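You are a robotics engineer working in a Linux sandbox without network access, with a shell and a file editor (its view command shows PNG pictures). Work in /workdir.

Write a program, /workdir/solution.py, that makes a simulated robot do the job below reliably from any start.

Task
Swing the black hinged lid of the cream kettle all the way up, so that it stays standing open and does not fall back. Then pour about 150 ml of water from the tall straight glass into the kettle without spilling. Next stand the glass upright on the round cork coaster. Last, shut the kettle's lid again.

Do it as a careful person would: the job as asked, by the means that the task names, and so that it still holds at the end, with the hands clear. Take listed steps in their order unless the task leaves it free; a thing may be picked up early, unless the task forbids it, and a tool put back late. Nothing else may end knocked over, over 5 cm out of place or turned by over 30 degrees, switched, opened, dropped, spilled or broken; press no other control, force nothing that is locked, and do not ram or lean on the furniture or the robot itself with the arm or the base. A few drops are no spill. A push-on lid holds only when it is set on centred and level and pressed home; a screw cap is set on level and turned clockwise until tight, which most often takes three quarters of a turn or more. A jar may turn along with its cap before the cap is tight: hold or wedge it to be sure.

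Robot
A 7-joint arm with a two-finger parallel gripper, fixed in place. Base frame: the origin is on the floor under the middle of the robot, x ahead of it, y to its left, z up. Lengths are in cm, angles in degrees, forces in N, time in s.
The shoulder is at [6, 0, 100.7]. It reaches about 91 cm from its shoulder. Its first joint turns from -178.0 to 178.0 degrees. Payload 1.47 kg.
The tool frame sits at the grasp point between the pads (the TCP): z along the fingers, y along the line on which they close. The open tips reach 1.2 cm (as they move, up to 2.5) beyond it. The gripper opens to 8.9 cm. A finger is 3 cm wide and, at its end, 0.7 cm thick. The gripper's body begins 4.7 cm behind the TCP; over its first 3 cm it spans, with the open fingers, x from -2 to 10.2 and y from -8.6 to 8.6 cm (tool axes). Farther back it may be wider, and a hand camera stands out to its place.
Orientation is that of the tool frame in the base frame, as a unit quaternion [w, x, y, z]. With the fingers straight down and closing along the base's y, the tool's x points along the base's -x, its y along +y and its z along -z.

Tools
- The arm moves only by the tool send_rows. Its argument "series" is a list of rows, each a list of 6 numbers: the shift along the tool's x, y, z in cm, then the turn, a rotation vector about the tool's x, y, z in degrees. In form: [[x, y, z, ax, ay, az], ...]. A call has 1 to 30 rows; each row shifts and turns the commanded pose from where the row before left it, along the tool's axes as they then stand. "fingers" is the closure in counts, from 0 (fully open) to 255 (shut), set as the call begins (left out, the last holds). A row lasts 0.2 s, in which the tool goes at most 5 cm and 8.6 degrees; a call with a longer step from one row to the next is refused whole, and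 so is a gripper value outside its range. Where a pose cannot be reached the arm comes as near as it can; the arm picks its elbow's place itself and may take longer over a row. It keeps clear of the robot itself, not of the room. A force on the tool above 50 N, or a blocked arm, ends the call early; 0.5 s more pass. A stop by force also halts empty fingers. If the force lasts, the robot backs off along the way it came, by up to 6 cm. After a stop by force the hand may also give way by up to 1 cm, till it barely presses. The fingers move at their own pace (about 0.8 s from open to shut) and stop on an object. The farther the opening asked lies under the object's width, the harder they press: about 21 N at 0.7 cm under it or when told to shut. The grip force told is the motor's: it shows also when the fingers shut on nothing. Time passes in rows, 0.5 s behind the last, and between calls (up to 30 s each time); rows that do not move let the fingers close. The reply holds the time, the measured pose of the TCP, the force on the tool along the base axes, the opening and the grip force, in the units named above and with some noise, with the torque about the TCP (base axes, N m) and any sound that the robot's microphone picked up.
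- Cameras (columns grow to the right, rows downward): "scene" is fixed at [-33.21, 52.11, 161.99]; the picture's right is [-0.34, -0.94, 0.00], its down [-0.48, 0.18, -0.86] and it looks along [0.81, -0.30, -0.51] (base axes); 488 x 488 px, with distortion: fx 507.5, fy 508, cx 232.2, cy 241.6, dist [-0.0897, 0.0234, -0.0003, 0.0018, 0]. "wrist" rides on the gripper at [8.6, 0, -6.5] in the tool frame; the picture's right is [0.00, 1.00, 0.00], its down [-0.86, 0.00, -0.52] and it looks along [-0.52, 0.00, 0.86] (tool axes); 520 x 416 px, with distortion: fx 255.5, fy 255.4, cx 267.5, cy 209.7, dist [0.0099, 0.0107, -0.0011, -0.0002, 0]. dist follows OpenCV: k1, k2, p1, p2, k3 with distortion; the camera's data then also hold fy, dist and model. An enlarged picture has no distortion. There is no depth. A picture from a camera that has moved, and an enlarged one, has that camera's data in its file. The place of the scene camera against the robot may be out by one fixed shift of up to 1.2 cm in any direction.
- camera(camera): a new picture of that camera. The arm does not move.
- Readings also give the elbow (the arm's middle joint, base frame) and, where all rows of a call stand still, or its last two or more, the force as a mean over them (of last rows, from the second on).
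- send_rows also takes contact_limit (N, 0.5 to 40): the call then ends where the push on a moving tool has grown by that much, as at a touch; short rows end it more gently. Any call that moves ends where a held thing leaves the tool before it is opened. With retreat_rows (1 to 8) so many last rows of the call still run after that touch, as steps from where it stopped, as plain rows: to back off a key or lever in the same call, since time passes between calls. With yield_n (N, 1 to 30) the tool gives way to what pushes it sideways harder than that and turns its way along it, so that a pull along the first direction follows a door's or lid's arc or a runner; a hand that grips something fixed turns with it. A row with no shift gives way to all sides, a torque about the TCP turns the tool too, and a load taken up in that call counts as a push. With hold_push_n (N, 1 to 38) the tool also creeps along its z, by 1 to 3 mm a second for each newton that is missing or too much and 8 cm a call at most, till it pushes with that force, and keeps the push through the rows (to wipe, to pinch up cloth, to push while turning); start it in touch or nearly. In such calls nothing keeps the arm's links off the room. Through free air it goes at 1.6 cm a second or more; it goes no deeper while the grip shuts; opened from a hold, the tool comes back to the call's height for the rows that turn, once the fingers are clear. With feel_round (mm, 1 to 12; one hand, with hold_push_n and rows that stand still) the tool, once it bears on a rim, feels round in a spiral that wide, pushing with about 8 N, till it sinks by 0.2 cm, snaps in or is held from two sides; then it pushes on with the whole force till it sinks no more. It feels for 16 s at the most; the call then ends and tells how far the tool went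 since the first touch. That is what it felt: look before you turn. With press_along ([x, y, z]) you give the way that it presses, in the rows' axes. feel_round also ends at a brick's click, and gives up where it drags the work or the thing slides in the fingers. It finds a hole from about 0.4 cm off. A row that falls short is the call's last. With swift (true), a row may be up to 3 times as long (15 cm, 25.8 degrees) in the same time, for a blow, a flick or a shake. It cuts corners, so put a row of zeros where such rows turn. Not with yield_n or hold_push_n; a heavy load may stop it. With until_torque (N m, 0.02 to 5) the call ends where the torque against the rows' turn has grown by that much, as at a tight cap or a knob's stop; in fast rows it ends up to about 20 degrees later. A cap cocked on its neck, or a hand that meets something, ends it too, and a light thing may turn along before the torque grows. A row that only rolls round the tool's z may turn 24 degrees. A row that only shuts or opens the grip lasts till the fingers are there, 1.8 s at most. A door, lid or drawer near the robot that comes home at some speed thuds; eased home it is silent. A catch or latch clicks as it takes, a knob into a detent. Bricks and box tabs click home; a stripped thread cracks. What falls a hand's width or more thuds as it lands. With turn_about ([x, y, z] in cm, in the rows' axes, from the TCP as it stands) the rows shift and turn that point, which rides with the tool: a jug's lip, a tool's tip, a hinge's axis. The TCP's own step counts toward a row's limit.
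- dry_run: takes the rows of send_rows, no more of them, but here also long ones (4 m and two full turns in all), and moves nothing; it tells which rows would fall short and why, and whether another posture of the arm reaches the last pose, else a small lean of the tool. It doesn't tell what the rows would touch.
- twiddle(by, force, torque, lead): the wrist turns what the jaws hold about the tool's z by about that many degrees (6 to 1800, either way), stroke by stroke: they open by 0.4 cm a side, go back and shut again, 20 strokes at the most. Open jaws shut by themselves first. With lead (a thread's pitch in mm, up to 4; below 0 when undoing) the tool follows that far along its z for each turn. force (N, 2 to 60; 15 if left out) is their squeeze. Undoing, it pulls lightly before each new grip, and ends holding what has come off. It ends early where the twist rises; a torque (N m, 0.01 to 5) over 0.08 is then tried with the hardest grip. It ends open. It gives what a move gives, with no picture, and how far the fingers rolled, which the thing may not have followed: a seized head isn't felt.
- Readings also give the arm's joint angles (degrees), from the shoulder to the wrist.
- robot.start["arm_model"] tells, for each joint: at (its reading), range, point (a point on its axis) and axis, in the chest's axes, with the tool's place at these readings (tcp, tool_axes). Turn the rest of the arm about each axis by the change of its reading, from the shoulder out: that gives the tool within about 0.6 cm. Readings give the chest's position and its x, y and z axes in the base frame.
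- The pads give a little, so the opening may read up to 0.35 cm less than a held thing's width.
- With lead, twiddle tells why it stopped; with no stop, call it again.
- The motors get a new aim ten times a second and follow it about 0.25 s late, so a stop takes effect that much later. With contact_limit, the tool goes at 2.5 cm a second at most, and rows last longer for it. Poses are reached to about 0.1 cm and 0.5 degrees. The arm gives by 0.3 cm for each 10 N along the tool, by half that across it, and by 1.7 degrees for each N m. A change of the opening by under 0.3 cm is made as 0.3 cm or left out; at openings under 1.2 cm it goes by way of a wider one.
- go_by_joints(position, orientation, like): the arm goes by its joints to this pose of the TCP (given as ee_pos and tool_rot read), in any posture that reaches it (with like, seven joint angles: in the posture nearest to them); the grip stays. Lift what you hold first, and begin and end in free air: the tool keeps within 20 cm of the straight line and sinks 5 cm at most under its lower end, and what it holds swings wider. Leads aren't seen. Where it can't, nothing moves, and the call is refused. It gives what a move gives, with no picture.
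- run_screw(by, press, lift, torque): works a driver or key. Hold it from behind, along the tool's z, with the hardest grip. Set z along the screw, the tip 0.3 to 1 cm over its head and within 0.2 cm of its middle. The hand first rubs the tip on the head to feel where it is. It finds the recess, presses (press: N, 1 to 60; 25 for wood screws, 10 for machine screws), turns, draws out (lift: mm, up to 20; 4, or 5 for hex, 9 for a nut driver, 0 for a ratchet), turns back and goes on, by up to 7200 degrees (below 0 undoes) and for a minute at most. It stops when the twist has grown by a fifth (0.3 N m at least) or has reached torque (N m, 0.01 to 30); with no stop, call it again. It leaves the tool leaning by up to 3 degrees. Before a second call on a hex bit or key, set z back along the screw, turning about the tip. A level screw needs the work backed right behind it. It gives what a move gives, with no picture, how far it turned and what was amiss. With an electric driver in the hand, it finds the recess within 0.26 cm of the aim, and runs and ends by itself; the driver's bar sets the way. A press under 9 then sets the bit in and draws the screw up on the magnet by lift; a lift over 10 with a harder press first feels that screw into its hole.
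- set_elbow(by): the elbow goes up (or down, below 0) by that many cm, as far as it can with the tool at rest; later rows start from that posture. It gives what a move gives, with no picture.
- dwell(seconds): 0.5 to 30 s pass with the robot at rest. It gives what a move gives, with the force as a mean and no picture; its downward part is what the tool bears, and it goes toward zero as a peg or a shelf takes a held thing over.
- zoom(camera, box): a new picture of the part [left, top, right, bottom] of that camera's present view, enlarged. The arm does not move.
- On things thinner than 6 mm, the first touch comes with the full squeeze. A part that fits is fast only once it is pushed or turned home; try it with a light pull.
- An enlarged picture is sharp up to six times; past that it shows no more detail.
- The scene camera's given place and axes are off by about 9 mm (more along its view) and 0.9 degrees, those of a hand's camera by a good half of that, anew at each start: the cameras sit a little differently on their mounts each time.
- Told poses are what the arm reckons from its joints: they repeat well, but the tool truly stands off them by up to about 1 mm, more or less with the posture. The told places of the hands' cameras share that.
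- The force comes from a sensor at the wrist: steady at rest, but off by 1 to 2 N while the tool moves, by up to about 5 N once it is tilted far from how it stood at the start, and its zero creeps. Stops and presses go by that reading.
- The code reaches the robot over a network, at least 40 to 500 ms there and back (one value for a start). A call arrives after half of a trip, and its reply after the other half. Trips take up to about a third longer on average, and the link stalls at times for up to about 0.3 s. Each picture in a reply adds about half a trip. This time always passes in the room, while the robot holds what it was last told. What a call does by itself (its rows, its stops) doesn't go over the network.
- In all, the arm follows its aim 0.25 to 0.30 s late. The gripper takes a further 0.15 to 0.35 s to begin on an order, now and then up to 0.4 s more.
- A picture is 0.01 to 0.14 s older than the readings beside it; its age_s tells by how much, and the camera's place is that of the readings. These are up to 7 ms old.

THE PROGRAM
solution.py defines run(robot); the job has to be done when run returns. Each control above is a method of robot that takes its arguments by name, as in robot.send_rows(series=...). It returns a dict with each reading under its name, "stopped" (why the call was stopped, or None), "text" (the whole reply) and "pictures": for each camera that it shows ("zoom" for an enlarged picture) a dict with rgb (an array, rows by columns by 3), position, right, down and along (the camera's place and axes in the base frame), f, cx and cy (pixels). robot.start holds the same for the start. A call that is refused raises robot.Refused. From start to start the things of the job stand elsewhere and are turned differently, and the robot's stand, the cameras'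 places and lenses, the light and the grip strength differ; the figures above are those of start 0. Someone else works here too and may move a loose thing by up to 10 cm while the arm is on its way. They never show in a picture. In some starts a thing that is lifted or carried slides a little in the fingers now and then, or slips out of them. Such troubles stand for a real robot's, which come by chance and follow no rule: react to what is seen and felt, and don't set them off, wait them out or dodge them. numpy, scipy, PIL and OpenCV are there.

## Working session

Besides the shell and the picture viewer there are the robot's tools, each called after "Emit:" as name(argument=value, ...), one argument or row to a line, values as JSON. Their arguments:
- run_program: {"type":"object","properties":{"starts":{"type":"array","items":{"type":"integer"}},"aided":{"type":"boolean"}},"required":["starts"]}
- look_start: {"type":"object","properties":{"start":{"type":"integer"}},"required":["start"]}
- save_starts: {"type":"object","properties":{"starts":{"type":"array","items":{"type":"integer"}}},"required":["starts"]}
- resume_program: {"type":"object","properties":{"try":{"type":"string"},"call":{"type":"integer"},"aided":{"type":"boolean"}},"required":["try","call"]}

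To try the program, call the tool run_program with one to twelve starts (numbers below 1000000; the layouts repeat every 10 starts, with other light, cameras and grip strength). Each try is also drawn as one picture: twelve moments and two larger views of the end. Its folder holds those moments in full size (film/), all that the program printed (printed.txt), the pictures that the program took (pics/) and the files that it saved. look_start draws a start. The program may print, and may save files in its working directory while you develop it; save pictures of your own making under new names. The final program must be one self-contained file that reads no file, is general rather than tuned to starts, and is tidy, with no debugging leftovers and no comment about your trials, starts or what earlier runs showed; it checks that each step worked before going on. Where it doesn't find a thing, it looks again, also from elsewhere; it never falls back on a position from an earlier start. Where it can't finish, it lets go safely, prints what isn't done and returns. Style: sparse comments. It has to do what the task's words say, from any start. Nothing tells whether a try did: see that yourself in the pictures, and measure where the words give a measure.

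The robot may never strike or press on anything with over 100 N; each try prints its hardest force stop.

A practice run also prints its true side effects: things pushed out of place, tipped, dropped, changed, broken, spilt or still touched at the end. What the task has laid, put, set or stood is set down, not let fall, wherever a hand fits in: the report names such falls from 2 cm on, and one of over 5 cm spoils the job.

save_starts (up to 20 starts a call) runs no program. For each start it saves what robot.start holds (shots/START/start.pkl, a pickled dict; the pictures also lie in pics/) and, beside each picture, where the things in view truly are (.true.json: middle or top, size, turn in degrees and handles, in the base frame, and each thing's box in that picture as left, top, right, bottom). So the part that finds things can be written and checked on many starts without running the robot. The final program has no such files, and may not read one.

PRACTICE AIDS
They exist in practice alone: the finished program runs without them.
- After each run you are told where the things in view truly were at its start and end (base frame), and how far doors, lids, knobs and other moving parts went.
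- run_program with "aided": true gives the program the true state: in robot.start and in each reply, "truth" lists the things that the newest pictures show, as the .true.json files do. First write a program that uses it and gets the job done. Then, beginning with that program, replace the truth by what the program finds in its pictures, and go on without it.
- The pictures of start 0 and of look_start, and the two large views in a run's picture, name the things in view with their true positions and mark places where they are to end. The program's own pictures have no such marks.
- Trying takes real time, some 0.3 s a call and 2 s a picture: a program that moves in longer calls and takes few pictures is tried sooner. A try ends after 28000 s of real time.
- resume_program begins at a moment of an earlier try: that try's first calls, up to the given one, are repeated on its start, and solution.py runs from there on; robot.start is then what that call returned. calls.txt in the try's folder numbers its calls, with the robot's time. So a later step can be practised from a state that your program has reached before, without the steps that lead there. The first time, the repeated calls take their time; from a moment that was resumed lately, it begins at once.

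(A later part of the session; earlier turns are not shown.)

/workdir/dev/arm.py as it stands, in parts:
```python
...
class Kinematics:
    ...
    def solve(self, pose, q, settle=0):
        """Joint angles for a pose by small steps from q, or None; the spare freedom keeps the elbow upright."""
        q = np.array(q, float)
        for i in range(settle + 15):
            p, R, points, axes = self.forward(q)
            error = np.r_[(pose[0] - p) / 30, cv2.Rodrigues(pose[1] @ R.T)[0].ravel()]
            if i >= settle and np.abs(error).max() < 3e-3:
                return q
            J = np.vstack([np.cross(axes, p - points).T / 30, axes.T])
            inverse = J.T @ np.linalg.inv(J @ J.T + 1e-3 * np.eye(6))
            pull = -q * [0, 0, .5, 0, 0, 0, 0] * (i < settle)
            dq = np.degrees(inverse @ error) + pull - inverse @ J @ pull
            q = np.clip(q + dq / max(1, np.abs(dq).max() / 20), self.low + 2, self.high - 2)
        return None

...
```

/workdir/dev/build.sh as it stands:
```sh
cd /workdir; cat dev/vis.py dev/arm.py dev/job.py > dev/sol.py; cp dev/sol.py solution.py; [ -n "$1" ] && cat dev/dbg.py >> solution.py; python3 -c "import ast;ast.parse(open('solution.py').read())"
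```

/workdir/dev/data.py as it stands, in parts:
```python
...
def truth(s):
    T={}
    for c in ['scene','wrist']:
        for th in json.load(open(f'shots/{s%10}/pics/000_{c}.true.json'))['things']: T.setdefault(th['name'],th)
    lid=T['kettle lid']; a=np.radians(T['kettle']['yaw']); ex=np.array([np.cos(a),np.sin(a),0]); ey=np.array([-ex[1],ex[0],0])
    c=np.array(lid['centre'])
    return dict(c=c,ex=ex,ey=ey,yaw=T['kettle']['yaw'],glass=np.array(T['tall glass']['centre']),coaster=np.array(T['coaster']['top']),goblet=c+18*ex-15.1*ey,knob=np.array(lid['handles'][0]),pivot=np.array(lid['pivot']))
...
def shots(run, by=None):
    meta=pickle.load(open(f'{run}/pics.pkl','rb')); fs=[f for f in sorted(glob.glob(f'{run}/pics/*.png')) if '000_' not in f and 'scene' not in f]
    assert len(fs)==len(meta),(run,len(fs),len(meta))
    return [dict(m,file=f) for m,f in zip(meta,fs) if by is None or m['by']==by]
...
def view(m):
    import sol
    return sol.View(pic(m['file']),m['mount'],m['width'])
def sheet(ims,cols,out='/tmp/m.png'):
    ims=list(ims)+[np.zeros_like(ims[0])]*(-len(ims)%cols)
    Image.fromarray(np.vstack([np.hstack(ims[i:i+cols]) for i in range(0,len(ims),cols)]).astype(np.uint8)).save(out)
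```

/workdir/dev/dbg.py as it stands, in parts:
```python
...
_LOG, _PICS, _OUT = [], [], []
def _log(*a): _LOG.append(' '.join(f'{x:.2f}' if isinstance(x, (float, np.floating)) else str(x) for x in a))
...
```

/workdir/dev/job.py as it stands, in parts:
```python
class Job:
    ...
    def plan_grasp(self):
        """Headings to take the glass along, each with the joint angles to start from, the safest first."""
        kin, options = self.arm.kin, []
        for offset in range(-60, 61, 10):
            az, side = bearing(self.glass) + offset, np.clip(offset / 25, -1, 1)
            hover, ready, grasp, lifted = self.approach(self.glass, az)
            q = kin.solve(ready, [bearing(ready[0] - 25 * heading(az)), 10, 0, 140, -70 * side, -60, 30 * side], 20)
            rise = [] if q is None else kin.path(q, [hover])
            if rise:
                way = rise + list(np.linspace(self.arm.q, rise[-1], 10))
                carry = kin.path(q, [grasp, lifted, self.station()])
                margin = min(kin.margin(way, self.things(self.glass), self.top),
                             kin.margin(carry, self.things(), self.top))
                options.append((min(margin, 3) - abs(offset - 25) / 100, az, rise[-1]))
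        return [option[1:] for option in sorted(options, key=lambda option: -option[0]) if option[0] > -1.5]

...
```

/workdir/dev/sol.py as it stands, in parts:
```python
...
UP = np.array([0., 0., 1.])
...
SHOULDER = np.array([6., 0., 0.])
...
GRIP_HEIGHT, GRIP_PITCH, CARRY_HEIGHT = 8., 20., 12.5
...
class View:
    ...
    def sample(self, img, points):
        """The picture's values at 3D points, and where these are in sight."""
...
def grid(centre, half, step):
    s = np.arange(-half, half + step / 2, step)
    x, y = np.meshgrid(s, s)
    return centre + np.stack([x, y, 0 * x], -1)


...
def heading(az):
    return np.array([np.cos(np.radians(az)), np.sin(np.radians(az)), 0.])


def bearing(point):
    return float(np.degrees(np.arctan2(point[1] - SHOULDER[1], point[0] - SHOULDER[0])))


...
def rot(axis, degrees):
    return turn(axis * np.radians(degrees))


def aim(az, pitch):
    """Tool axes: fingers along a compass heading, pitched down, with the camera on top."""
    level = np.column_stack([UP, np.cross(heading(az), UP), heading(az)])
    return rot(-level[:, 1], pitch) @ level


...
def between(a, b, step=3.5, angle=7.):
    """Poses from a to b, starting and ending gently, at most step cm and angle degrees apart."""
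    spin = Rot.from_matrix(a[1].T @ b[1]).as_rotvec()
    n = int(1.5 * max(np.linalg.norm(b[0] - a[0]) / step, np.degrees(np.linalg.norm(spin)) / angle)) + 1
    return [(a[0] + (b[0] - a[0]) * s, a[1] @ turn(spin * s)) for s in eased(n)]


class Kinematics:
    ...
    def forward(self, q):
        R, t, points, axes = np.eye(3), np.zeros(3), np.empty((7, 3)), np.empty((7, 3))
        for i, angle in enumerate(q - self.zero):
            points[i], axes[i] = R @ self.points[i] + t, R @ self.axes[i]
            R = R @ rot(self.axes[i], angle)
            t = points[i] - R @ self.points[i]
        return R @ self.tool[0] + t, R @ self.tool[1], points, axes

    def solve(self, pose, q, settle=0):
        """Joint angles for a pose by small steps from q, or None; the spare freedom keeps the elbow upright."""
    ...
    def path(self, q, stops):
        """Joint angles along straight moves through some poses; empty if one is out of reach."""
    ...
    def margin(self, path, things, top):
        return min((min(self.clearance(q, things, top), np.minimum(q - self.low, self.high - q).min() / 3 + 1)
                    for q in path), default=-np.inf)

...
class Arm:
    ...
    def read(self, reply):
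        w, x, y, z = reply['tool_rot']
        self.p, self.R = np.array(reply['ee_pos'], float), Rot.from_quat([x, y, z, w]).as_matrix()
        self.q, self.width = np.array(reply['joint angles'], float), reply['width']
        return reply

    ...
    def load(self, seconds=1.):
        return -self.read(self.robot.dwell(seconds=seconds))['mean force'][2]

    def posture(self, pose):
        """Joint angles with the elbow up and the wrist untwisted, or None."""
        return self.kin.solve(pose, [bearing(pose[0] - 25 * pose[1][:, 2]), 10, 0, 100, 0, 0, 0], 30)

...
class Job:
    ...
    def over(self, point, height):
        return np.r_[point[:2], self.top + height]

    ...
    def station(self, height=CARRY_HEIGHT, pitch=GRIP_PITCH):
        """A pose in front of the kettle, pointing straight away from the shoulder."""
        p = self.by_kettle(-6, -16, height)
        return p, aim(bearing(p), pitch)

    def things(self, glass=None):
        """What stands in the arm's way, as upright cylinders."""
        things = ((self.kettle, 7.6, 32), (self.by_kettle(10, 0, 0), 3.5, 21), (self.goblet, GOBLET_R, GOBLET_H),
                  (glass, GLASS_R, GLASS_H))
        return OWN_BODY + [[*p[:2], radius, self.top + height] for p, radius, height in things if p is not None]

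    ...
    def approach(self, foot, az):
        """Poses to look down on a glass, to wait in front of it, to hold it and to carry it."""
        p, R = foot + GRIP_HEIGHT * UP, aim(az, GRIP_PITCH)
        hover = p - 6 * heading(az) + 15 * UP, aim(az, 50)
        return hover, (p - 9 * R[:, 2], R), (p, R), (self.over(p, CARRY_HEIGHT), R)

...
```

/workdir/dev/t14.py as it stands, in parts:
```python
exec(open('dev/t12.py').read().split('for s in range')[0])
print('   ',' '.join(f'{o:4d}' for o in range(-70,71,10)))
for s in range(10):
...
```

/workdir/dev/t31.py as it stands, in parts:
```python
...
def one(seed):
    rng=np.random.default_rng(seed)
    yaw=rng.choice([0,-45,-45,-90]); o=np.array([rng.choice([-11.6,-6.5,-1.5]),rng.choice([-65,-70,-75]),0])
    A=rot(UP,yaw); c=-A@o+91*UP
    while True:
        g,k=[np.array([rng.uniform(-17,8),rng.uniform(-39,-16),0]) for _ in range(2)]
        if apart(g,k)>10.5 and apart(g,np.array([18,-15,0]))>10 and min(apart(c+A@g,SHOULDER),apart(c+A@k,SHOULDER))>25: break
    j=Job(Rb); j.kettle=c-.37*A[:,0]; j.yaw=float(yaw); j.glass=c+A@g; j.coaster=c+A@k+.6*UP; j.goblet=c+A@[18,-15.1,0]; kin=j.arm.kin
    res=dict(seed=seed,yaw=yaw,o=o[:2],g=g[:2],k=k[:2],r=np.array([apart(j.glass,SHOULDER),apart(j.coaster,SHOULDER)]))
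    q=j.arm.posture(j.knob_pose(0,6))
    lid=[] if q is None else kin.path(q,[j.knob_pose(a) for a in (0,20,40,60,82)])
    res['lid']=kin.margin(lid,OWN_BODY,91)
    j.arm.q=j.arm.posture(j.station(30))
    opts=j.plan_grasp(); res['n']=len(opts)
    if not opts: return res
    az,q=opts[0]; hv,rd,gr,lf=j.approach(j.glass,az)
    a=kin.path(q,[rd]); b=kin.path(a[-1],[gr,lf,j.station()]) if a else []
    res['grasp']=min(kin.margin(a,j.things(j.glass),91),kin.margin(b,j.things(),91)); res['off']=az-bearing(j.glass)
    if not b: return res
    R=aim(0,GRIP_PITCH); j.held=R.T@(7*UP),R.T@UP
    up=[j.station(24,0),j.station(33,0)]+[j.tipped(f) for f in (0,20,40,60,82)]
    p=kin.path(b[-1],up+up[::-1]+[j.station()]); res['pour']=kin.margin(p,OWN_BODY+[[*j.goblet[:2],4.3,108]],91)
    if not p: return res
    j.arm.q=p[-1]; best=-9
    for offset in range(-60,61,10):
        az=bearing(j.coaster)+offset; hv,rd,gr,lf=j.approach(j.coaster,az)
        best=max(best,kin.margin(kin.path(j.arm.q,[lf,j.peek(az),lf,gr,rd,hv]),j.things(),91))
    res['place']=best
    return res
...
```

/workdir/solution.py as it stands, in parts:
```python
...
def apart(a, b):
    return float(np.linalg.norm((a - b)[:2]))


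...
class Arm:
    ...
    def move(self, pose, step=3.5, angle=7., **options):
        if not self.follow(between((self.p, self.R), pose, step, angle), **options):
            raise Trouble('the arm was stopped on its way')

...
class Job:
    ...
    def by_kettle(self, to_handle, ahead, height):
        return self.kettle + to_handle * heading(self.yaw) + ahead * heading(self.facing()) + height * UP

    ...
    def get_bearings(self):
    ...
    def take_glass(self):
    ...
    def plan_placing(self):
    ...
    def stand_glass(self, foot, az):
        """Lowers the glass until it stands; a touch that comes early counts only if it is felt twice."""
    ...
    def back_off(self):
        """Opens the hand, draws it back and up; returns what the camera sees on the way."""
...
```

```bash
cd /workdir; cat > dev/t33.py <<'E'
import sys,pickle; sys.path.insert(0,'/workdir/dev')
from sol import *
from data import truth
from multiprocessing import Pool
np.set_printoptions(precision=1, suppress=True, linewidth=200)
st=pickle.load(open('shots/3/start.pkl','rb'))
class Rb: start=st
def job(k):
    T=truth(k); j=Job(Rb); j.kettle=j.over(T['c']-.37*T['ex'],0); j.yaw=T['yaw']; j.goblet=j.over(T['goblet'],0); j.coaster=T['coaster']; j.arm.q=j.arm.posture(j.station(30)); return j
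def row(a):
    k,r,da=a; j=job(k); kin=j.arm.kin; j.glass=j.over(SHOULDER+r*heading(bearing(j.kettle)+da),0); out=''
    for offset in range(-110,111,10):
        az, side = bearing(j.glass) + offset, np.clip(offset / 25, -1, 1)
        hover, ready, grasp, lifted = j.approach(j.glass, az)
        q = kin.solve(ready, [bearing(ready[0] - 25 * heading(az)), 10, 0, 140, -70 * side, -60, 30 * side], 20)
        rise = [] if q is None else kin.path(q, [hover])
        if not rise: out+='   .' if q is None else '   h'; continue
        way = rise + list(np.linspace(j.arm.q, rise[-1], 10)); carry = kin.path(q, [grasp, lifted, j.station()])
        m=min(kin.margin(way, j.things(j.glass), j.top),kin.margin(carry, j.things(), j.top))
        out+='   c' if not carry else f'{m:4.0f}'
    return f'{k} r{r} {da:3d}'+out
if __name__=='__main__':
    print(' '*9+''.join(f'{o:4d}' for o in range(-110,111,10)))
    for l in Pool(2).map(row,[(k,r,da) for k in (9,2,4) for r in (20,23,26,29) for da in (-15,15)]): print(l)
E
python3 dev/t33.py
```

```text
         -110-100 -90 -80 -70 -60 -50 -40 -30 -20 -10   0  10  20  30  40  50  60  70  80  90 100 110
9 r20 -15   .   .   .   .   .   .   h   h   h   .   .   .   .   .   h   h   h   .   .   .   .   .   .
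9 r20  15   .   .   .   .   .   .   h   h   h   .   .   .   .   .   h   h   h   .   .   .   .   .   .
9 r23 -15   .   .   .   .   .   h   h   h   h   .   .   .   .   .   h   h   h   h   .   .   .   .   .
9 r23  15   .   .   .   .   .   h   h   h   h   .   .   .   .   .   h   h   h   h   .   .   .   .   .
9 r26 -15   .   .   .   .   .   h   h   h   h   h   .   .   .   h   h   h   h   h   .   .   .   .   .
9 r26  15   .   .   .   .   .   h   h   h   h   h   .   .   .   h   h   h   h   h   .   .   .   .   .
9 r29 -15   .   .   .   .   .   2   2   1   h   h   .   .   .   h   h   2   2   2   .   .   .   .   .
9 r29  15   .   .   .   .   .  -5  -5  -5   h   h   .   .   .   h   h   2   2   2   .   .   .   .   .
2 r20 -15   .   .   .   .   .   .   h   h   h   .   .   .   .   .   h   h   h   .   .   .   .   .   .
2 r20  15   .   .   .   .   .   .   h   h   h   .   .   .   .   .   h   h   h   .   .   .   .   .   .
2 r23 -15   .   .   .   .   .   h   h   h   h   .   .   .   .   .   h   h   h   h   .   .   .   .   .
2 r23  15   .   .   .   .   .   h   h   h   h   .   .   .   .   .   h   h   h   h   .   .   .   .   .
2 r26 -15   .   .   .   .   .   h   h   h   h   h   .   .   .   h   h   h   h   h   .   .   .   .   .
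2 r26  15   .   .   .   .   .   h   h   h   h   h   .   .   .   h   h   h   h   h   .   .   .   .   .
2 r29 -15   .   .   .   .   .   2   2   2   h   h   .   .   .   h   h   2   2   2   .   .   .   .   .
2 r29  15   .   .   .   .   .   2   2   2   h   h   .   .   .   h   h   2   2   2   .   .   .   .   .
4 r20 -15   .   .   .   .   .   .   h   h   h   .   .   .   .   .   h   h   h   .   .   .   .   .   .
4 r20  15   .   .   .   .   .   .   h   h   h   .   .   .   .   .   h   h   h   .   .   .   .   .   .
4 r23 -15   .   .   .   .   .   h   h   h   h   .   .   .   .   .   h   h   h   h   .   .   .   .   .
4 r23  15   .   .   .   .   .   h   h   h   h   .   .   .   .   .   h   h   h   h   .   .   .   .   .
4 r26 -15   .   .   .   .   .   h   h   h   h   h   .   .   .   h   h   h   h   h   .   .   .   .   .
4 r26  15   .   .   .   .   .   h   h   h   h   h   .   .   .   h   h   h   h   h   .   .   .   .   .
4 r29 -15   .   .   .   .   .  -5  -5  -5   h   h   .   .   .   h   h  -1   0   1   .   .   .   .   .
4 r29  15   .   .   .   .   .  -5  -5   h   h   h   .   .   .   h   h   1   2   2   .   .   .   .   .
```

```bash
cd /workdir; cat > dev/t34.py <<'E'
import sys; sys.path.insert(0,'/workdir/dev')
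exec(open('/workdir/dev/t33.py').read().split("if __name__")[0].replace('range(-110,111,10)','range(-70,71,10)'))
B,U,P=map(float,sys.argv[1:4])
def approach(self, foot, az):
    p, R = foot + GRIP_HEIGHT * UP, aim(az, GRIP_PITCH)
    hover = p - B * heading(az) + U * UP, aim(az, P)
    return hover, (p - 9 * R[:, 2], R), (p, R), (self.over(p, CARRY_HEIGHT), R)
Job.approach=approach
print(sys.argv[1:]); print(' '*9+''.join(f'{o:4d}' for o in range(-70,71,10)))
for l in Pool(2).map(row,[(k,r,da) for k in (9,4) for r in (20,23,26,29) for da in (0,)]): print(l)
E
python3 dev/t34.py 6 15 35;python3 dev/t34.py 6 14 20; python3 dev/t34.py 2 15 40;  python3 dev/t34.py 0 16 50
```

```text
['6', '15', '35']
          -70 -60 -50 -40 -30 -20 -10   0  10  20  30  40  50  60  70
9 r20   0   .   .   h   h   h   .   .   .   .   .   h   h   h   .   .
9 r23   0   .   h   h   h   h   .   .   .   .   .   h   h   h   h   .
9 r26   0   .   h   h   h   h   h   .   .   .   h   h   h   h   h   .
9 r29   0   .   h   h   h   h   c   .   .   .   c   h   h   h   h   .
4 r20   0   .   .   h   h   h   .   .   .   .   .   h   h   h   .   .
4 r23   0   .   h   h   h   h   .   .   .   .   .   h   h   h   h   .
4 r26   0   .   h   h   h   h   h   .   .   .   h   h   h   h   h   .
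4 r29   0   .   h   h   h  -5   h   .   .   .   c   h   h   h   h   .
['6', '14', '20']
          -70 -60 -50 -40 -30 -20 -10   0  10  20  30  40  50  60  70
9 r20   0   .   .   h   h   h   .   .   .   .   .   h   h   h   .   .
9 r23   0   .   h   h   h   h   .   .   .   .   .   h   h   h   h   .
9 r26   0   .   h   h   h   h   h   .   .   .   h   h   h   h   h   .
9 r29   0   .   h   h   h   h   h   .   .   .   h   h   h   h   h   .
4 r20   0   .   .   h   h   h   .   .   .   .   .   h   h   h   .   .
4 r23   0   .   h   h   h   h   .   .   .   .   .   h   h   h   h   .
4 r26   0   .   h   h   h   h   h   .   .   .   h   h   h   h   h   .
4 r29   0   .   h   h   h   h   h   .   .   .   h   h   h   h   h   .
['2', '15', '40']
          -70 -60 -50 -40 -30 -20 -10   0  10  20  30  40  50  60  70
9 r20   0   .   .   h   h   h   .   .   .   .   .   h   h   h   .   .
9 r23   0   .   h   h   h   h   .   .   .   .   .   h   h   h   h   .
9 r26   0   .   h   h   h   h   h   .   .   .   h   h   h   h   h   .
9 r29   0   .   1  -2  -4  -5   c   .   .   .   c  -2   3   3   2   .
4 r20   0   .   .   h   h   h   .   .   .   .   .   h   h   h   .   .
4 r23   0   .   h   h   h   h   .   .   .   .   .   h   h   h   h   .
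4 r26   0   .   h   h   h   h   h   .   .   .   h   h   h   h   h   .
4 r29   0   .  -5  -6  -6  -5   h   .   .   .   c  -0   1   1   1   .
['0', '16', '50']
          -70 -60 -50 -40 -30 -20 -10   0  10  20  30  40  50  60  70
9 r20   0   .   .   h   h   h   .   .   .   .   .   h   h   h   .   .
9 r23   0   .   h   h   h   h   .   .   .   .   .   h   h   h   h   .
9 r26   0   .   h  -4   h   h   h   .   .   .   h   h   h   2   h   .
9 r29   0   .   1  -2  -4  -5   c   .   .   .   c  -3   1   2   2   .
4 r20   0   .   .   h   h   h   .   .   .   .   .   h   h   h   .   .
4 r23   0   .   h   h   h   h   .   .   .   .   .   h   h   h   h   .
4 r26   0   .   h  -6   h   h   h   .   .   .   h   h   h   1   h   .
4 r29   0   .  -5  -6  -6  -5   h   .   .   .   c  -0   1   1   1   .
```

```bash
cd /workdir; cat > dev/t35.py <<'E'
import sys; sys.path.insert(0,'/workdir/dev')
exec(open('/workdir/dev/t33.py').read().split("if __name__")[0])
j=job(9); kin=j.arm.kin
for r,offset in ((29,50),(26,50),(23,50),(23,40),(20,40)):
    j.glass=j.over(SHOULDER+r*heading(bearing(j.kettle)),0)
    az, side = bearing(j.glass) + offset, 1
    hover, ready, grasp, lifted = j.approach(j.glass, az)
    q = kin.solve(ready, [bearing(ready[0] - 25 * heading(az)), 10, 0, 140, -70 * side, -60, 30 * side], 20)
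    print(r,offset,q.round())
    for name,stops in (('hover',[hover]),('carry',[grasp,lifted])):
      x=q
      for ps in stops:
        for s in between(kin.forward(x)[:2],ps,6,15):
            x=kin.solve(s,x); print('    ',name,None if x is None else x.round())
            if x is None: break
        if x is None: break
E
python3 dev/t35.py
```

```text
29 50 [ -32.    1.    0.  149. -126.  -87.   25.]
     hover [ -31.   -5.    1.  146. -127.  -87.   33.]
     hover [ -29.  -15.    5.  138. -130.  -88.   50.]
     hover [ -28.  -20.   10.  127. -135.  -90.   65.]
     hover [ -28.  -21.   13.  121. -137.  -92.   72.]
     carry [ -30.    1.    2.  151. -123.  -84.   25.]
     carry [ -27.    1.    6.  155. -116.  -79.   23.]
     carry [ -24.    2.    8.  157. -112.  -77.   21.]
     carry [ -24.   -3.    8.  155. -112.  -79.   27.]
     carry [ -24.   -7.    8.  153. -112.  -82.   32.]
26 50 [ -38.   -0.    0.  151. -131.  -89.   23.]
     hover [ -37.   -7.    1.  149. -132.  -90.   30.]
     hover [ -35.  -18.    5.  141. -133.  -92.   46.]
     hover None
     carry [ -36.   -1.    2.  154. -128.  -86.   22.]
     carry [ -33.   -1.    6.  158. -121.  -81.   21.]
     carry [ -31.   -1.    8.  160. -117.  -79.   19.]
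     carry [ -30.   -6.    8.  159. -117.  -82.   25.]
     carry [ -30.  -10.    8.  157. -117.  -85.   30.]
23 50 [ -45.   -1.    0.  152. -137.  -91.   20.]
     hover [ -44.   -8.    1.  151. -137.  -92.   27.]
     hover None
     carry [ -43.   -2.    2.  155. -134.  -88.   20.]
     carry [ -39.   -3.    5.  161. -127.  -83.   19.]
     carry [ -37.   -3.    8.  163. -123.  -81.   17.]
     carry [ -37.   -8.    8.  162. -123.  -84.   23.]
     carry [ -36.  -13.    8.  160. -122.  -88.   28.]
23 40 [ -55.   -8.    0.  160. -137.  -90.   20.]
     hover [ -54.  -16.    2.  158. -136.  -92.   28.]
     hover None
     carry [ -53.   -9.    2.  163. -133.  -87.   19.]
     carry [ -48.  -10.    6.  168. -125.  -83.   18.]
     carry [ -46.  -10.    9.  171. -119.  -80.   17.]
     carry [ -45.  -16.   10.  169. -119.  -84.   23.]
     carry [ -44.  -21.   10.  167. -118.  -88.   29.]
20 40 [ -63.   -8.    0.  160. -144.  -92.   17.]
     hover None
     carry [ -61.   -9.    2.  163. -141.  -90.   17.]
     carry [ -57.  -11.    6.  169. -133.  -85.   15.]
     carry [ -54.  -11.    8.  172. -128.  -83.   15.]
     carry [ -54.  -17.    9.  171. -127.  -88.   20.]
     carry [ -53.  -23.    9.  169. -126.  -92.   26.]
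```

```bash
cd /workdir; cp dev/arm.py /tmp/arm_before.py; python3 - <<'E'
a=open('dev/arm.py').read()
a=a.replace('''            inverse = J.T @ np.linalg.inv(J @ J.T + 1e-3 * np.eye(6))
            pull = -q * [0, 0, .5, 0, 0, 0, 0] * (i < settle)
            dq = np.degrees(inverse @ error) + pull - inverse @ J @ pull
''','''            pull, free = -q * [0, 0, .5, 0, 0, 0, 0] * (i < settle), np.ones(7)
            for _ in range(2):
                inverse = (J * free).T @ np.linalg.inv(J * free @ J.T + 1e-3 * np.eye(6))
                dq = np.degrees(inverse @ error) + pull - inverse @ J @ pull
                free = ~((q <= self.low + 3) & (dq < 0) | (q >= self.high - 3) & (dq > 0))
                if free.all():
                    break
''').replace("self.low + 2, self.high - 2)","self.low + 3, self.high - 3)")
open('dev/arm.py','w').write(a)
E
sh dev/build.sh; python3 dev/t34.py 6 15 50;  python3 dev/t34.py 4 16 55; python3 dev/t35.py | sed -n 11,45p
```

```text
['6', '15', '50']
          -70 -60 -50 -40 -30 -20 -10   0  10  20  30  40  50  60  70
9 r20   0   h   h  -5  -5  -5  -5   c   c   c  -5  -2  -2   0  -1   0
9 r23   0   h  -3  -5  -5  -5  -3   .   c  -6  -3  -1   0   2   2   0
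9 r26   0   h  -1  -4  -5  -5  -4  -5   c  -5  -4  -1   2   2   2   1
9 r29   0  -5   1  -2  -4  -5  -3  -5  -5  -4  -5  -2   2   2   2   2
4 r20   0   .   .   .   h   h   h   c   c   c  -5  -2  -2   0  -1   0
4 r23   0   .  -6  -6   h   h   h   h   c  -6  -3  -3  -1   0  -0  -2
4 r26   0   h  -6  -6  -5   h   h   .   c  -5  -2  -1  -0   1   1   0
4 r29   0   h  -5  -6  -6  -5   h   .  -5  -4  -1  -0   1   1   1   1
['4', '16', '55']
          -70 -60 -50 -40 -30 -20 -10   0  10  20  30  40  50  60  70
9 r20   0   h   h  -5  -5  -5  -5   h   c   c  -5  -2  -2   0  -0   1
9 r23   0   h  -3  -5  -5  -5  -3   .   c  -6  -3  -1   0   2   2   2
9 r26   0  -1  -1  -4  -5  -5  -3  -5   c  -5  -5  -2   2   2   2   2
9 r29   0   2   1  -2  -4  -5  -4  -5  -5  -4  -5  -3   1   2   2   2
4 r20   0   .   .   .   h   h   h   h   c   c  -5  -2  -2   0  -1   1
4 r23   0   .  -6  -6   h   h   h   h   c  -6  -3  -3  -1   0  -0  -2
4 r26   0   h  -6  -6  -5   h   h   .   c  -5  -2  -1  -0   1   1   0
4 r29   0  -5  -5  -6  -6  -5   h   .  -5  -4  -1  -0   1   1   1   1
26 50 [ -38.   -0.    0.  151. -131.  -89.   23.]
     hover [ -37.   -7.    1.  149. -132.  -90.   30.]
     hover [ -35.  -18.    5.  141. -133.  -92.   46.]
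     hover [ -24.  -23.    3.  130. -138.  -92.   64.]
     hover [ -18.  -24.    2.  124. -141.  -92.   72.]
     carry [ -36.   -1.    2.  154. -128.  -86.   22.]
     carry [ -33.   -1.    6.  158. -121.  -81.   21.]
     carry [ -31.   -1.    8.  160. -117.  -79.   19.]
     carry [ -30.   -6.    8.  159. -117.  -82.   25.]
     carry [ -30.  -10.    8.  157. -117.  -85.   30.]
23 50 [ -45.   -1.    0.  152. -137.  -91.   20.]
     hover [ -42.   -8.   -1.  151. -137.  -92.   28.]
     hover [ -21.  -20.  -12.  143. -139.  -91.   48.]
     hover [ -14.  -26.   -9.  132. -143.  -92.   65.]
     hover [  -7.  -28.   -9.  126. -146.  -92.   74.]
     carry [ -43.   -2.    2.  155. -134.  -88.   20.]
     carry [ -39.   -3.    5.  161. -127.  -83.   19.]
     carry [ -37.   -3.    8.  163. -123.  -81.   17.]
     carry [ -37.   -8.    8.  162. -123.  -84.   23.]
     carry [ -36.  -13.    8.  160. -122.  -88.   28.]
23 40 [ -55.   -8.    0.  160. -137.  -90.   20.]
     hover [ -51.  -16.   -0.  158. -136.  -92.   28.]
     hover [ -31.  -29.   -9.  149. -137.  -91.   51.]
     hover [ -24.  -34.   -5.  137. -140.  -92.   69.]
     hover [ -19.  -34.   -4.  130. -143.  -92.   78.]
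     carry [ -53.   -9.    2.  163. -133.  -87.   19.]
     carry [ -48.  -10.    6.  168. -125.  -83.   18.]
     carry [ -46.  -10.    9.  171. -119.  -80.   17.]
     carry [ -45.  -16.   10.  169. -119.  -84.   23.]
     carry [ -44.  -21.   10.  167. -118.  -88.   29.]
20 40 [ -61.   -8.   -2.  160. -144.  -92.   17.]
     hover [ -40.  -17.  -18.  158. -144.  -92.   29.]
     hover [ -27.  -31.  -18.  149. -143.  -92.   52.]
     hover [ -16.  -37.  -14.  138. -146.  -92.   72.]
     hover [ -10.  -38.  -13.  131. -148.  -92.   81.]
```

```bash
cd /workdir; sed -i 's/self.low + 3/self.low + 2/g; s/self.high - 3/self.high - 2/g' dev/arm.py; sed -i 's/range(-60, 61, 10)/range(-70, 71, 10)/' dev/job.py; sh dev/build.sh; sed -i 's/range(-60,61,10)/range(-70,71,10)/; s/>25: break/>22: break/; s/min(r.get(k,-9) for k in(.lid.,.grasp.,.pour.,.place.))<0/min(r.get(k,-9) for k in("lid","grasp","place"))<-.5/' dev/t31.py;  time OMP_NUM_THREADS=1 python3 dev/t31.py 300; cat > dev/t36.py <<'E'
import sys; sys.path.insert(0,'/workdir/dev')
exec(open('/workdir/dev/t33.py').read().split("if __name__")[0])
for k in range(10):
    j=job(k); j.glass=j.over(truth(k)['glass'],0); o=j.plan_grasp(); print(k,[round(az-bearing(j.glass)) for az,_ in o],o[0][1].round())
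E
python3 dev/t36.py; for r in runs/019_*; do echo -n "$r "; grep -B2 'PIC.*hover_over' $r/log.txt | grep by_joints | cut -c13-55; done
```

```text
lid [2.4 2.4 2.4 2.4 2.7 2.7 2.7 2.7 2.7 2.7 2.7 2.7 2.7 2.7 2.7 2.7 2.9 2.9 2.9 2.9 2.9 2.9 2.9 2.9 4.2]
grasp [0.4 0.6 0.6 0.6 0.9 1.  1.  1.  1.  1.1 1.1 1.1 1.1 1.1 1.1 1.1 1.1 1.1 1.4 1.7 1.7 1.7 1.7 1.7 1.7]
pour [-5.  -2.9 -2.5 -2.4 -2.3 -2.3 -2.2 -2.2 -1.9 -1.8 -1.3 -1.2 -1.2 -1.2 -1.2 -1.1 -1.  -1.  -0.9 -0.9 -0.9 -0.9 -0.8 -0.8 -0.7]
place [-2.7 -0.7 -0.4 -0.1  0.   0.5  0.5  0.5  0.8  0.9  0.9  1.   1.   1.   1.   1.   1.   1.1  1.1  1.1  1.3  1.3  1.3  1.4  1.5]
{'seed': 37, 'yaw': 0, 'o': [-1.5, -70.0], 'g': [7.5, -37.5], 'k': [-12.4, -36.5], 'r': [32.6, 37.5], 'lid': 2.7, 'n': 6, 'grasp': 0.9, 'off': 30.0, 'pour': -2.5, 'place': -0.7}
{'seed': 75, 'yaw': -45, 'o': [-11.6, -65.0], 'g': [6.2, -17.2], 'k': [4.7, -38.7], 'r': [45.6, 25.1], 'lid': 12.5, 'n': 12, 'grasp': 3.3, 'off': -20.0, 'pour': -5.0, 'place': -2.7}
0 [20, 30, 10, 40, -10, -20, -30, -40, -50, -60, 50, 0, -70] [   6.   -8.   23.  101. -146.  -59.  128.]
1 [20, 30, 10, 40, 50, -10, -20, -50, -60, 60, -30, -40, -70, 0] [   7.  -10.   23.  103. -145.  -59.  126.]
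2 [20, 30, 40, 50, 60, -20, -30, -40, -50, -60, -70, -10, 10] [ -54.  -23.   24.  115. -134.  -67.  113.]
3 [20, 10, -10, -20, -30, -40, -50, -60, 30, -70, 40, 0, 50] [  -9.  -10.   24.  103. -144.  -59.  126.]
4 [30, 20, 40, 50, 60, 10] [  47.  -14.   20.  109. -137.  -69.  106.]
5 [20, 30, 40, 50, -60, 60, -20, -50, 10, -10, -70, -30, -40] [  -5.  -19.   24.  111. -137.  -64.  117.]
6 [20, 30, 10, 40, 0, -10, -20, -50, -30, -40, 50] [  38.    7.   12.   83. -157.  -57.  140.]
7 [20, 30, 40, 50, 60, -60, 10, -10, -70, -20, -50, -40, -30] [  -1.  -19.   24.  112. -137.  -64.  117.]
8 [40, 50, 60, 70, 30, -70] [ -14.  -24.   16.  121. -133.  -86.   82.]
9 [50, 40, 60, -60] [ -30.  -22.   13.  122. -137.  -92.   71.]
runs/019_start152669 [ -29.  -21.   13.  121. -137.  -92.   71.]
runs/019_start266035 [  -4.  -18.   25.  111. -138.  -64.  118.]
runs/019_start3174 [  46.  -14.   20.  109. -137.  -69.  106.]
runs/019_start390498 [ -14.  -24.   16.  121. -133.  -86.   82.]
runs/019_start48212 [ -54.  -23.   24.  115. -134.  -67.  113.]
runs/019_start500000 [   6.   -8.   23.  102. -146.  -58.  127.]
runs/019_start64027 [  -1.  -19.   24.  112. -137.  -64.  117.]
runs/019_start731841 [   7.   -9.   23.  102. -145.  -59.  127.]
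runs/019_start7770 [   7.   -8.   23.  101. -146.  -58.  128.]
runs/019_start817756 [  38.    7.   13.   83. -157.  -57.  140.]
runs/019_start905563 [  -9.  -10.   23.  103. -144.  -59.  126.]
runs/019_start999999 [ -30.  -21.   13.  121. -137.  -92.   71.]
real	1m4.235s
user	2m5.819s
sys	0m0.048s
```

```bash
cd /workdir; cat > /tmp/a.py <<'E'
import sys; sys.path.insert(0,'/workdir/dev')
from sol import *
from data import *
S=shots('runs/019_start152669'); m=S[-1]; V=[view(x) for x in S if x['by']=='survey']
pl=grid(np.zeros(3),40,.16)[::-1]+[0,-25,0]; P=m['kettle']+pl@rot(UP,m['yaw']).T
ims=[]
for i in (0,6):
    im,seen=V[i].sample(V[i].rgb,P); im=(im*seen[...,None]).astype(np.uint8).copy()
    for y in range(-60,11,10): cv2.putText(im,f'-- {y}',(0,int((15-y)/.16)+4),0,.4,(255,0,0),1)
    for x in range(-30,31,10): cv2.putText(im,f'|{x}',(int((40+x)/.16),495),0,.4,(255,0,0),1)
    ims.append(im)
sheet(ims,2)
E
python3 /tmp/a.py
```

```text
(no output)
```

View /tmp/m.png

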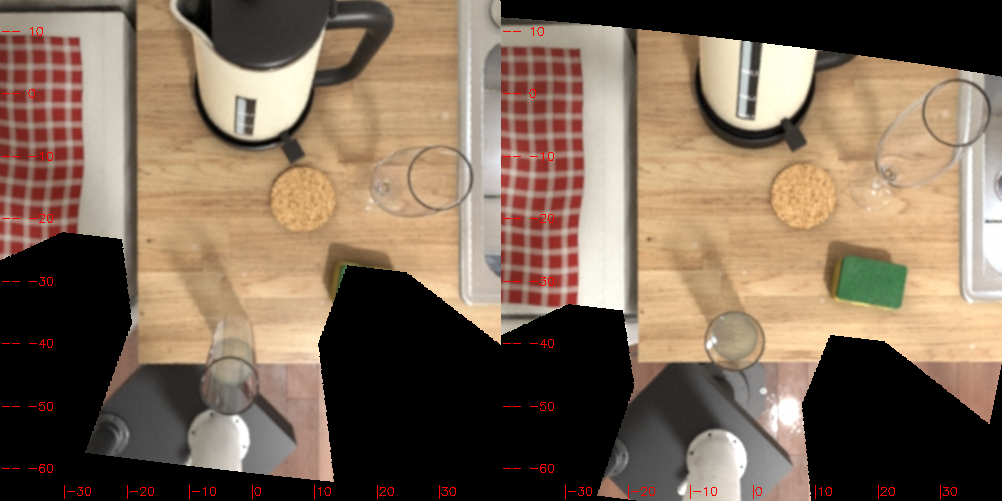

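```bash
cd /workdir; python3 - <<'E'
import pickle
plan={22:(-8,-39),34:(2,-38),44:(-14,-31),20:(7,-38),13:(8,-24),21:(-14,-11)}
D={round(pickle.load(open(f'shots/{s}/start.pkl','rb'))['joint angles'][0],1):v for s,v in plan.items()}
open('dev/inj_place.py','w').write(f'''
_init = Job.__init__
def _inj(s, robot):
    _init(s, robot)
    D = {D!r}
    x, y = D[min(D, key=lambda k: abs(k - robot.start['joint angles'][0]))]
    s.get_bearings(); s.take_glass(); s.arm.move(s.station(), 2, 4)
    s.coaster = s.by_kettle(x, y, 0); az = s.plan_placing()
    s.arm.move(s.approach(s.coaster, az)[3], 2, 4); s.stand_glass(s.coaster, az); s.back_off()
    _OUT.append(f'MOVED {{x}} {{y}} r={{apart(s.coaster, SHOULDER):.0f}}'); _log('MOVED')
    arm = s.arm; _init(s, robot); s.arm = arm
Job.__init__ = _inj
''')
print(D)
E
sh dev/build.sh dbg; cat dev/inj_place.py >> solution.py
```

```text
{-45.0: (-8, -39), 50.7: (2, -38), 52.2: (-14, -31), 71.2: (7, -38), 83.5: (8, -24), 41.7: (-14, -11)}
```

Emit:
run_program(
  starts=[22,34,44,20,13,21],
)

```text
start 22: the program ran to its end; ended at 301 s after 181 calls; force stops 0; side effects: none; picture: runs/020_start22/film.png
truly, at the start (base frame, cm): kettle lid middle [69.9, -6.6, 112.5], turned to -0.0 degrees (shut 0.0, open 82.0); tall glass middle [48.3, 4.3, 98.5], turned -55.0 degrees; kettle middle [69.8, -9.4, 102.4], turned -90.0 degrees; coaster top [40.1, -9.8, 91.6], turned -70.0 degrees; sponge middle [39.8, -23.0, 92.6]
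truly, at the end (base frame, cm): kettle lid middle [69.9, -6.6, 112.5], turned to -0.0 degrees (shut 0.0, open 82.0); tall glass middle [40.2, -9.2, 99.1], turned -96.0 degrees; kettle middle [69.8, -9.4, 102.4], turned -90.0 degrees; coaster top [40.1, -9.8, 91.6], turned -70.0 degrees; kettle switch middle [60.1, -11.8, 94.8], turned to 0.0 degrees (shut 0.0, open 14.0); used goblet middle [54.8, -24.5, 99.5], turned 180.0 degrees; kettle base middle [69.8, -6.2, 92.1], turned -90.0 degrees; coaster middle [40.1, -9.8, 91.3], turned -70.0 degrees; kettle base plug middle [88.8, 5.0, 110.0], turned -90.0 degrees; sponge middle [39.8, -23.0, 92.6]; kettle base cord middle [85.1, 2.6, 95.6]; top sink unit drawer middle [52.6, -11.9, 77.9], slid to 0.0 (shut 0.0, open 47.5)
truly, parts that move: kettle lid turns from 0 (shut) to 82 (open) degrees: -0 at the start, -0 to 82 on the way, -0 at the end; kettle switch turns from 0 (shut) to 14 (open) degrees: 0 at the start, 0 to 0 on the way, 0 at the end; top sink unit drawer slides from 0 (shut) to 475 (open) mm: 0 at the start, 0 to 0 on the way, 0 at the end; second sink unit drawer slides from 0 (shut) to 475 (open) mm: 0 at the start, 0 to 0 on the way, 0 at the end
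MOVED -8 -39 r=25 207 207 54 <click>

start 34: the program ran to its end; ended at 284 s after 168 calls; force stops 0; side effects: none; picture: runs/020_start34/film.png
truly, at the start (base frame, cm): kettle lid middle [6.6, 64.9, 112.5], turned to -0.0 degrees (shut 0.0, open 82.0); tall glass middle [-1.1, 42.6, 98.5], turned 94.0 degrees; kettle middle [9.4, 64.8, 102.4], turned 0.0 degrees; coaster top [9.8, 44.7, 91.6], turned 84.0 degrees; sponge middle [23.0, 34.8, 92.6]; used goblet middle [24.5, 49.8, 99.5], turned -90.0 degrees
truly, at the end (base frame, cm): kettle lid middle [6.5, 64.8, 112.5], turned to -0.0 degrees (shut 0.0, open 82.0); tall glass middle [9.4, 44.8, 99.1], turned 29.0 degrees; kettle middle [9.3, 64.7, 102.4], turned 0.0 degrees; kettle switch middle [11.7, 55.1, 94.8], turned to 0.0 degrees (shut 0.0, open 14.0); coaster middle [9.8, 44.7, 91.3], turned 84.0 degrees; used goblet middle [24.5, 49.8, 99.5], turned -90.0 degrees; kettle base middle [6.2, 64.8, 92.1], turned 0.0 degrees; kettle base plug middle [-5.0, 83.8, 110.0], turned 0.0 degrees; sponge middle [23.0, 34.8, 92.6]; kettle base cord middle [-2.6, 80.1, 95.6]
truly, parts that move: kettle lid turns from 0 (shut) to 82 (open) degrees: -0 at the start, -0 to 82 on the way, -0 at the end; kettle switch turns from 0 (shut) to 14 (open) degrees: 0 at the start, 0 to 0 on the way, 0 at the end; top sink unit drawer slides from 0 (shut) to 475 (open) mm: 0 at the start, 0 to 0 on the way, 0 at the end; second sink unit drawer slides from 0 (shut) to 475 (open) mm: 0 at the start, 0 to 0 on the way, 0 at the end; tap spout turns from 0 (shut) to 60 (open) degrees: 0 at the start, 0 to 0 on the way, 0 at the end
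MOVED 2 -38 r=27 221 223 76 <click>

start 44: the program ran to its end; ended at 402 s after 222 calls; force stops 0; side effects: none; picture: runs/020_start44/film.png
truly, at the start (base frame, cm): kettle lid middle [6.5, 64.9, 112.5], turned to -0.0 degrees (shut 0.0, open 82.0); tall glass middle [-1.1, 42.6, 98.5], turned 94.0 degrees; kettle middle [9.3, 64.8, 102.4], turned 0.0 degrees; coaster top [9.8, 44.7, 91.6], turned 84.0 degrees; sponge middle [23.0, 34.8, 92.6]; used goblet middle [24.5, 49.8, 99.5], turned -90.0 degrees
truly, at the end (base frame, cm): kettle lid middle [6.5, 64.8, 112.5], turned to -0.0 degrees (shut 0.0, open 82.0); tall glass middle [9.7, 44.7, 99.1], turned 61.0 degrees; kettle middle [9.3, 64.8, 102.4], turned 0.0 degrees; coaster top [9.8, 44.7, 91.6], turned 84.0 degrees; kettle switch middle [11.7, 55.1, 94.8], turned to 0.0 degrees (shut 0.0, open 14.0); coaster middle [9.8, 44.7, 91.3], turned 84.0 degrees; used goblet middle [24.5, 49.8, 99.5], turned -90.0 degrees; kettle base middle [6.2, 64.8, 92.1], turned 0.0 degrees; kettle base plug middle [-5.0, 83.8, 110.0], turned 0.0 degrees; sponge middle [23.0, 34.8, 92.6]; kettle base cord middle [-2.6, 80.1, 95.6]; top sink unit drawer middle [11.9, 47.6, 77.9], slid to 0.0 (shut 0.0, open 47.5)
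truly, parts that move: kettle lid turns from 0 (shut) to 82 (open) degrees: -0 at the start, -0 to 82 on the way, -0 at the end; kettle switch turns from 0 (shut) to 14 (open) degrees: 0 at the start, 0 to 0 on the way, 0 at the end; top sink unit drawer slides from 0 (shut) to 475 (open) mm: 0 at the start, 0 to 0 on the way, 0 at the end; second sink unit drawer slides from 0 (shut) to 475 (open) mm: 0 at the start, 0 to 0 on the way, 0 at the end
MOVED -14 -31 r=36 224 222 REFUSED 75 74 <click>

start 20: the program ran to its end; ended at 288 s after 180 calls; force stops 0; side effects: none; picture: runs/020_start20/film.png
truly, at the start (base frame, cm): kettle lid middle [54.0, 44.8, 112.5], turned to -0.0 degrees (shut 0.0, open 82.0); tall glass middle [36.7, 38.4, 98.5], turned 17.0 degrees; kettle middle [56.0, 42.8, 102.4], turned -45.0 degrees; coaster top [22.8, 31.3, 91.6], turned 143.0 degrees; sponge middle [44.4, 11.9, 92.6]; used goblet middle [56.1, 21.4, 99.5], turned -135.0 degrees
truly, at the end (base frame, cm): kettle lid middle [54.1, 44.7, 112.5], turned to -0.0 degrees (shut 0.0, open 82.0); tall glass middle [23.0, 31.3, 99.1], turned 37.0 degrees; kettle middle [56.0, 42.7, 102.4], turned -44.0 degrees; coaster top [22.8, 31.3, 91.6], turned 143.0 degrees; kettle switch middle [51.0, 34.1, 94.8], turned to 0.0 degrees (shut 0.0, open 14.0); used goblet middle [56.1, 21.4, 99.5], turned -135.0 degrees; kettle base middle [53.8, 45.0, 92.1], turned -45.0 degrees; coaster middle [22.8, 31.3, 91.3], turned 143.0 degrees; kettle base plug middle [59.2, 66.3, 110.0], turned -45.0 degrees; sponge middle [44.4, 11.9, 92.6]; kettle base cord middle [58.3, 62.0, 95.6]; top sink unit drawer middle [45.6, 28.8, 77.9], slid to 0.0 (shut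 0.0, open 47.5)
truly, parts that move: kettle lid turns from 0 (shut) to 82 (open) degrees: -0 at the start, -0 to 82 on the way, -0 at the end; kettle switch turns from 0 (shut) to 14 (open) degrees: 0 at the start, 0 to 0 on the way, 0 at the end; top sink unit drawer slides from 0 (shut) to 475 (open) mm: 0 at the start, 0 to 0 on the way, 0 at the end; second sink unit drawer slides from 0 (shut) to 475 (open) mm: 0 at the start, 0 to 0 on the way, 0 at the end; tap spout turns from 0 (shut) to 60 (open) degrees: 0 at the start, 0 to 0 on the way, 0 at the end
MOVED 7 -38 r=29 208 209 59 <click>

start 13: the program ran to its end; ended at 311 s after 180 calls; force stops 0; side effects: none; picture: runs/020_start13/film.png
truly, at the start (base frame, cm): kettle lid middle [54.0, 44.8, 112.5], turned to -0.0 degrees (shut 0.0, open 82.0); tall glass middle [43.9, 29.9, 98.5], turned -151.0 degrees; kettle middle [56.0, 42.8, 102.4], turned -45.0 degrees; coaster top [22.0, 23.8, 91.6], turned -22.0 degrees; sponge middle [44.4, 11.9, 92.6]; used goblet middle [56.1, 21.4, 99.5], turned -135.0 degrees
truly, at the end (base frame, cm): kettle lid middle [54.0, 44.8, 112.5], turned to -0.0 degrees (shut 0.0, open 82.0); tall glass middle [21.9, 23.6, 99.1], turned -122.0 degrees; kettle middle [56.0, 42.8, 102.4], turned -45.0 degrees; coaster top [22.0, 23.8, 91.6], turned -22.0 degrees; kettle switch middle [50.9, 34.2, 94.8], turned to 0.0 degrees (shut 0.0, open 14.0); used goblet middle [56.1, 21.4, 99.5], turned -135.0 degrees; kettle base middle [53.7, 45.0, 92.1], turned -45.0 degrees; kettle base plug middle [59.2, 66.3, 110.0], turned -45.0 degrees; coaster middle [22.0, 23.8, 91.3], turned -22.0 degrees; sponge middle [44.4, 11.9, 92.6]; kettle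 base cord middle [58.3, 62.0, 95.6]; top sink unit drawer middle [45.6, 28.8, 77.9], slid to 0.0 (shut 0.0, open 47.5)
truly, parts that move: kettle lid turns from 0 (shut) to 82 (open) degrees: -0 at the start, -0 to 81.9 on the way, -0 at the end; kettle switch turns from 0 (shut) to 14 (open) degrees: 0 at the start, 0 to 0 on the way, 0 at the end; top sink unit drawer slides from 0 (shut) to 475 (open) mm: 0 at the start, 0 to 0 on the way, 0 at the end; second sink unit drawer slides from 0 (shut) to 475 (open) mm: 0 at the start, 0 to 0 on the way, 0 at the end
MOVED 8 -24 r=43 220 219 75 <click>

start 21: the program ran to its end; ended at 310 s after 178 calls; force stops 0; side effects: none; picture: runs/020_start21/film.png
truly, at the start (base frame, cm): kettle lid middle [54.0, 51.8, 112.5], turned to -0.0 degrees (shut 0.0, open 82.0); tall glass middle [35.1, 38.9, 98.5], turned -60.0 degrees; kettle middle [56.0, 49.8, 102.4], turned -45.0 degrees; coaster top [25.8, 27.8, 91.6], turned -50.0 degrees; coaster middle [25.8, 27.8, 91.3], turned -50.0 degrees; used goblet middle [56.1, 28.5, 99.5], turned -135.0 degrees; sponge middle [44.4, 19.0, 92.6]
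truly, at the end (base frame, cm): kettle lid middle [54.0, 51.8, 112.5], turned to -0.0 degrees (shut 0.0, open 82.0); tall glass middle [25.5, 28.1, 99.1], turned -67.0 degrees; kettle middle [56.0, 49.8, 102.4], turned -45.0 degrees; kettle switch middle [50.9, 41.3, 94.8], turned to 0.0 degrees (shut 0.0, open 14.0); used goblet middle [56.1, 28.5, 99.5], turned -135.0 degrees; kettle base middle [53.7, 52.1, 92.1], turned -45.0 degrees; kettle base plug middle [59.2, 73.4, 110.0], turned -45.0 degrees; coaster middle [25.8, 27.8, 91.3], turned -50.0 degrees; kettle base cord middle [58.3, 69.1, 95.6]; top sink unit drawer middle [45.6, 35.9, 77.9], slid to 0.0 (shut 0.0, open 47.5)
truly, parts that move: kettle lid turns from 0 (shut) to 82 (open) degrees: -0 at the start, -0 to 81.9 on the way, -0 at the end; kettle switch turns from 0 (shut) to 14 (open) degrees: 0 at the start, 0 to 0 on the way, 0 at the end; top sink unit drawer slides from 0 (shut) to 475 (open) mm: 0 at the start, 0 to 0 on the way, 0 at the end; second sink unit drawer slides from 0 (shut) to 475 (open) mm: 0 at the start, 0 to 0 on the way, 0 at the end; tap spout turns from 0 (shut) to 60 (open) degrees: 0 at the start, 0 to 0 on the way, 0 at the end
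MOVED -14 -11 r=62 220 224 72 <click>
```

```bash
cd /workdir; grep -B14 -A16 REFUSED runs/020_start44/log.txt | cut -c1-260
```

```text
[read_level] 223.54 [ 6.6   0.   -2.38] [ 0.94 -0.   -0.35] 5.11
[follow] True 25 [ 60. -14.  31. 161. -12. -40.  14.] err [ 0.06 -0.06  0.07] 194.70 [-0.4, 0.3, -6.4] [0.18, 0.01, -0.05] 6.11  
[load] 6.50
PIC 26 read_level
[find_held_rim] [-0.02 -0.1  -0.  ]
PIC 27 read_level
[find_water] [-0.01  0.09 -5.41] 0.75
[read_level] 221.69 [ 6.56 -0.   -2.46] [ 0.94 -0.   -0.35] 7.73
[follow] True 12 [ 63. -16.  29. 158.  -7. -54.  12.] err [0.   0.   0.03] 201.30 [0.0, 0.3, -6.7] [0.22, 0.04, 0.01] 6.11  
PIC 28 tip_glass
[find_held_rim] [-0.07  0.21  0.  ]
[lid_stands] True
[follow] True 7 [ 69. -28.  16. 149. -22. -36.  25.] err [ 0.05 -0.05  0.01] 204.10 [0.1, 0.4, -6.7] [0.23, 0.03, 0.02] 6.11  
[follow] True 13 [ 66.   9.  28. 115. -14. -34.   7.] err [ 0.1   0.08 -0.04] 207.40 [-0.1, 0.1, -6.8] [0.23, 0.05, -0.01] 6.11  
REFUSED send_rows None the controller broke the call off; the robot may have moved
[follow] True 16 [ 49. -30.  28. 147. -36. -40.  51.] err [ 0.66  0.04 -0.35] 232.00 [-0.1, 0.4, -5.7] [0.29, 0.03, -0.01] 6.11  
[follow] True 7 [ 36. -24.  50. 157. -15. -56.  27.] err [ 0.03 -0.01 -0.  ] 234.20 [-0.3, 0.9, -5.1] [0.2, 0.02, 0.0] 6.11  
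[follow] True 13 [ 35. -19.  51. 160. -24. -43.  28.] err [0.01 0.02 0.05] 237.50 [-0.8, 0.4, -4.8] [0.16, -0.02, -0.11] 6.11  
[follow] True 25 [  36.    3.   32.  142. -106.  -74.   37.] err [ 0.03  0.03 -0.03] 243.30 [0.7, 0.0, -2.0] [-0.07, -0.16, 0.04] 6.11  
[follow] False 25 [  36.   10.   32.  145. -105.  -68.   28.] err [-0.03 -0.01  1.84] 248.10 [0.8, -0.1, -2.1] [-0.06, -0.16, 0.03] 6.11 stopped in row 20: the force on the tool changed by as much as was asked; the commanded po 
[grip] 8.89 8.89 [0.8, 0.0, 1.4] 
[follow] True 9 [  29.    7.   25.  140. -118.  -80.   33.] err [ 0.03 -0.02 -0.04] 253.10 [0.3, -0.2, 1.3] [-0.05, -0.16, -0.01] 8.89  
PIC 29 back_off
[follow] True 7 [  32.  -12.   35.  110. -133.  -86.   79.] err [-0.02 -0.01 -0.  ] 255.70 [-0.2, 0.0, 0.8] [-0.02, -0.09, -0.01] 8.89  
PIC 30 back_off
[by_joints] [ 89. -37.  -0. 115.   0.  52.  -0.]  264.20 
PIC 31 spot_kettle
[fit_kettle] 1 [ 6.16 64.41 90.95] 362.64 0.93
[by_joints] [ 90. -21.  -0.  92.   0.  79.  -0.]  266.40 
PIC 32 survey
[by_joints] [ 90. -21.  -0.  92.  -0.  79.  65.] [-4. -0.  3.  0.  2. -0. -1.] 271.00 
```

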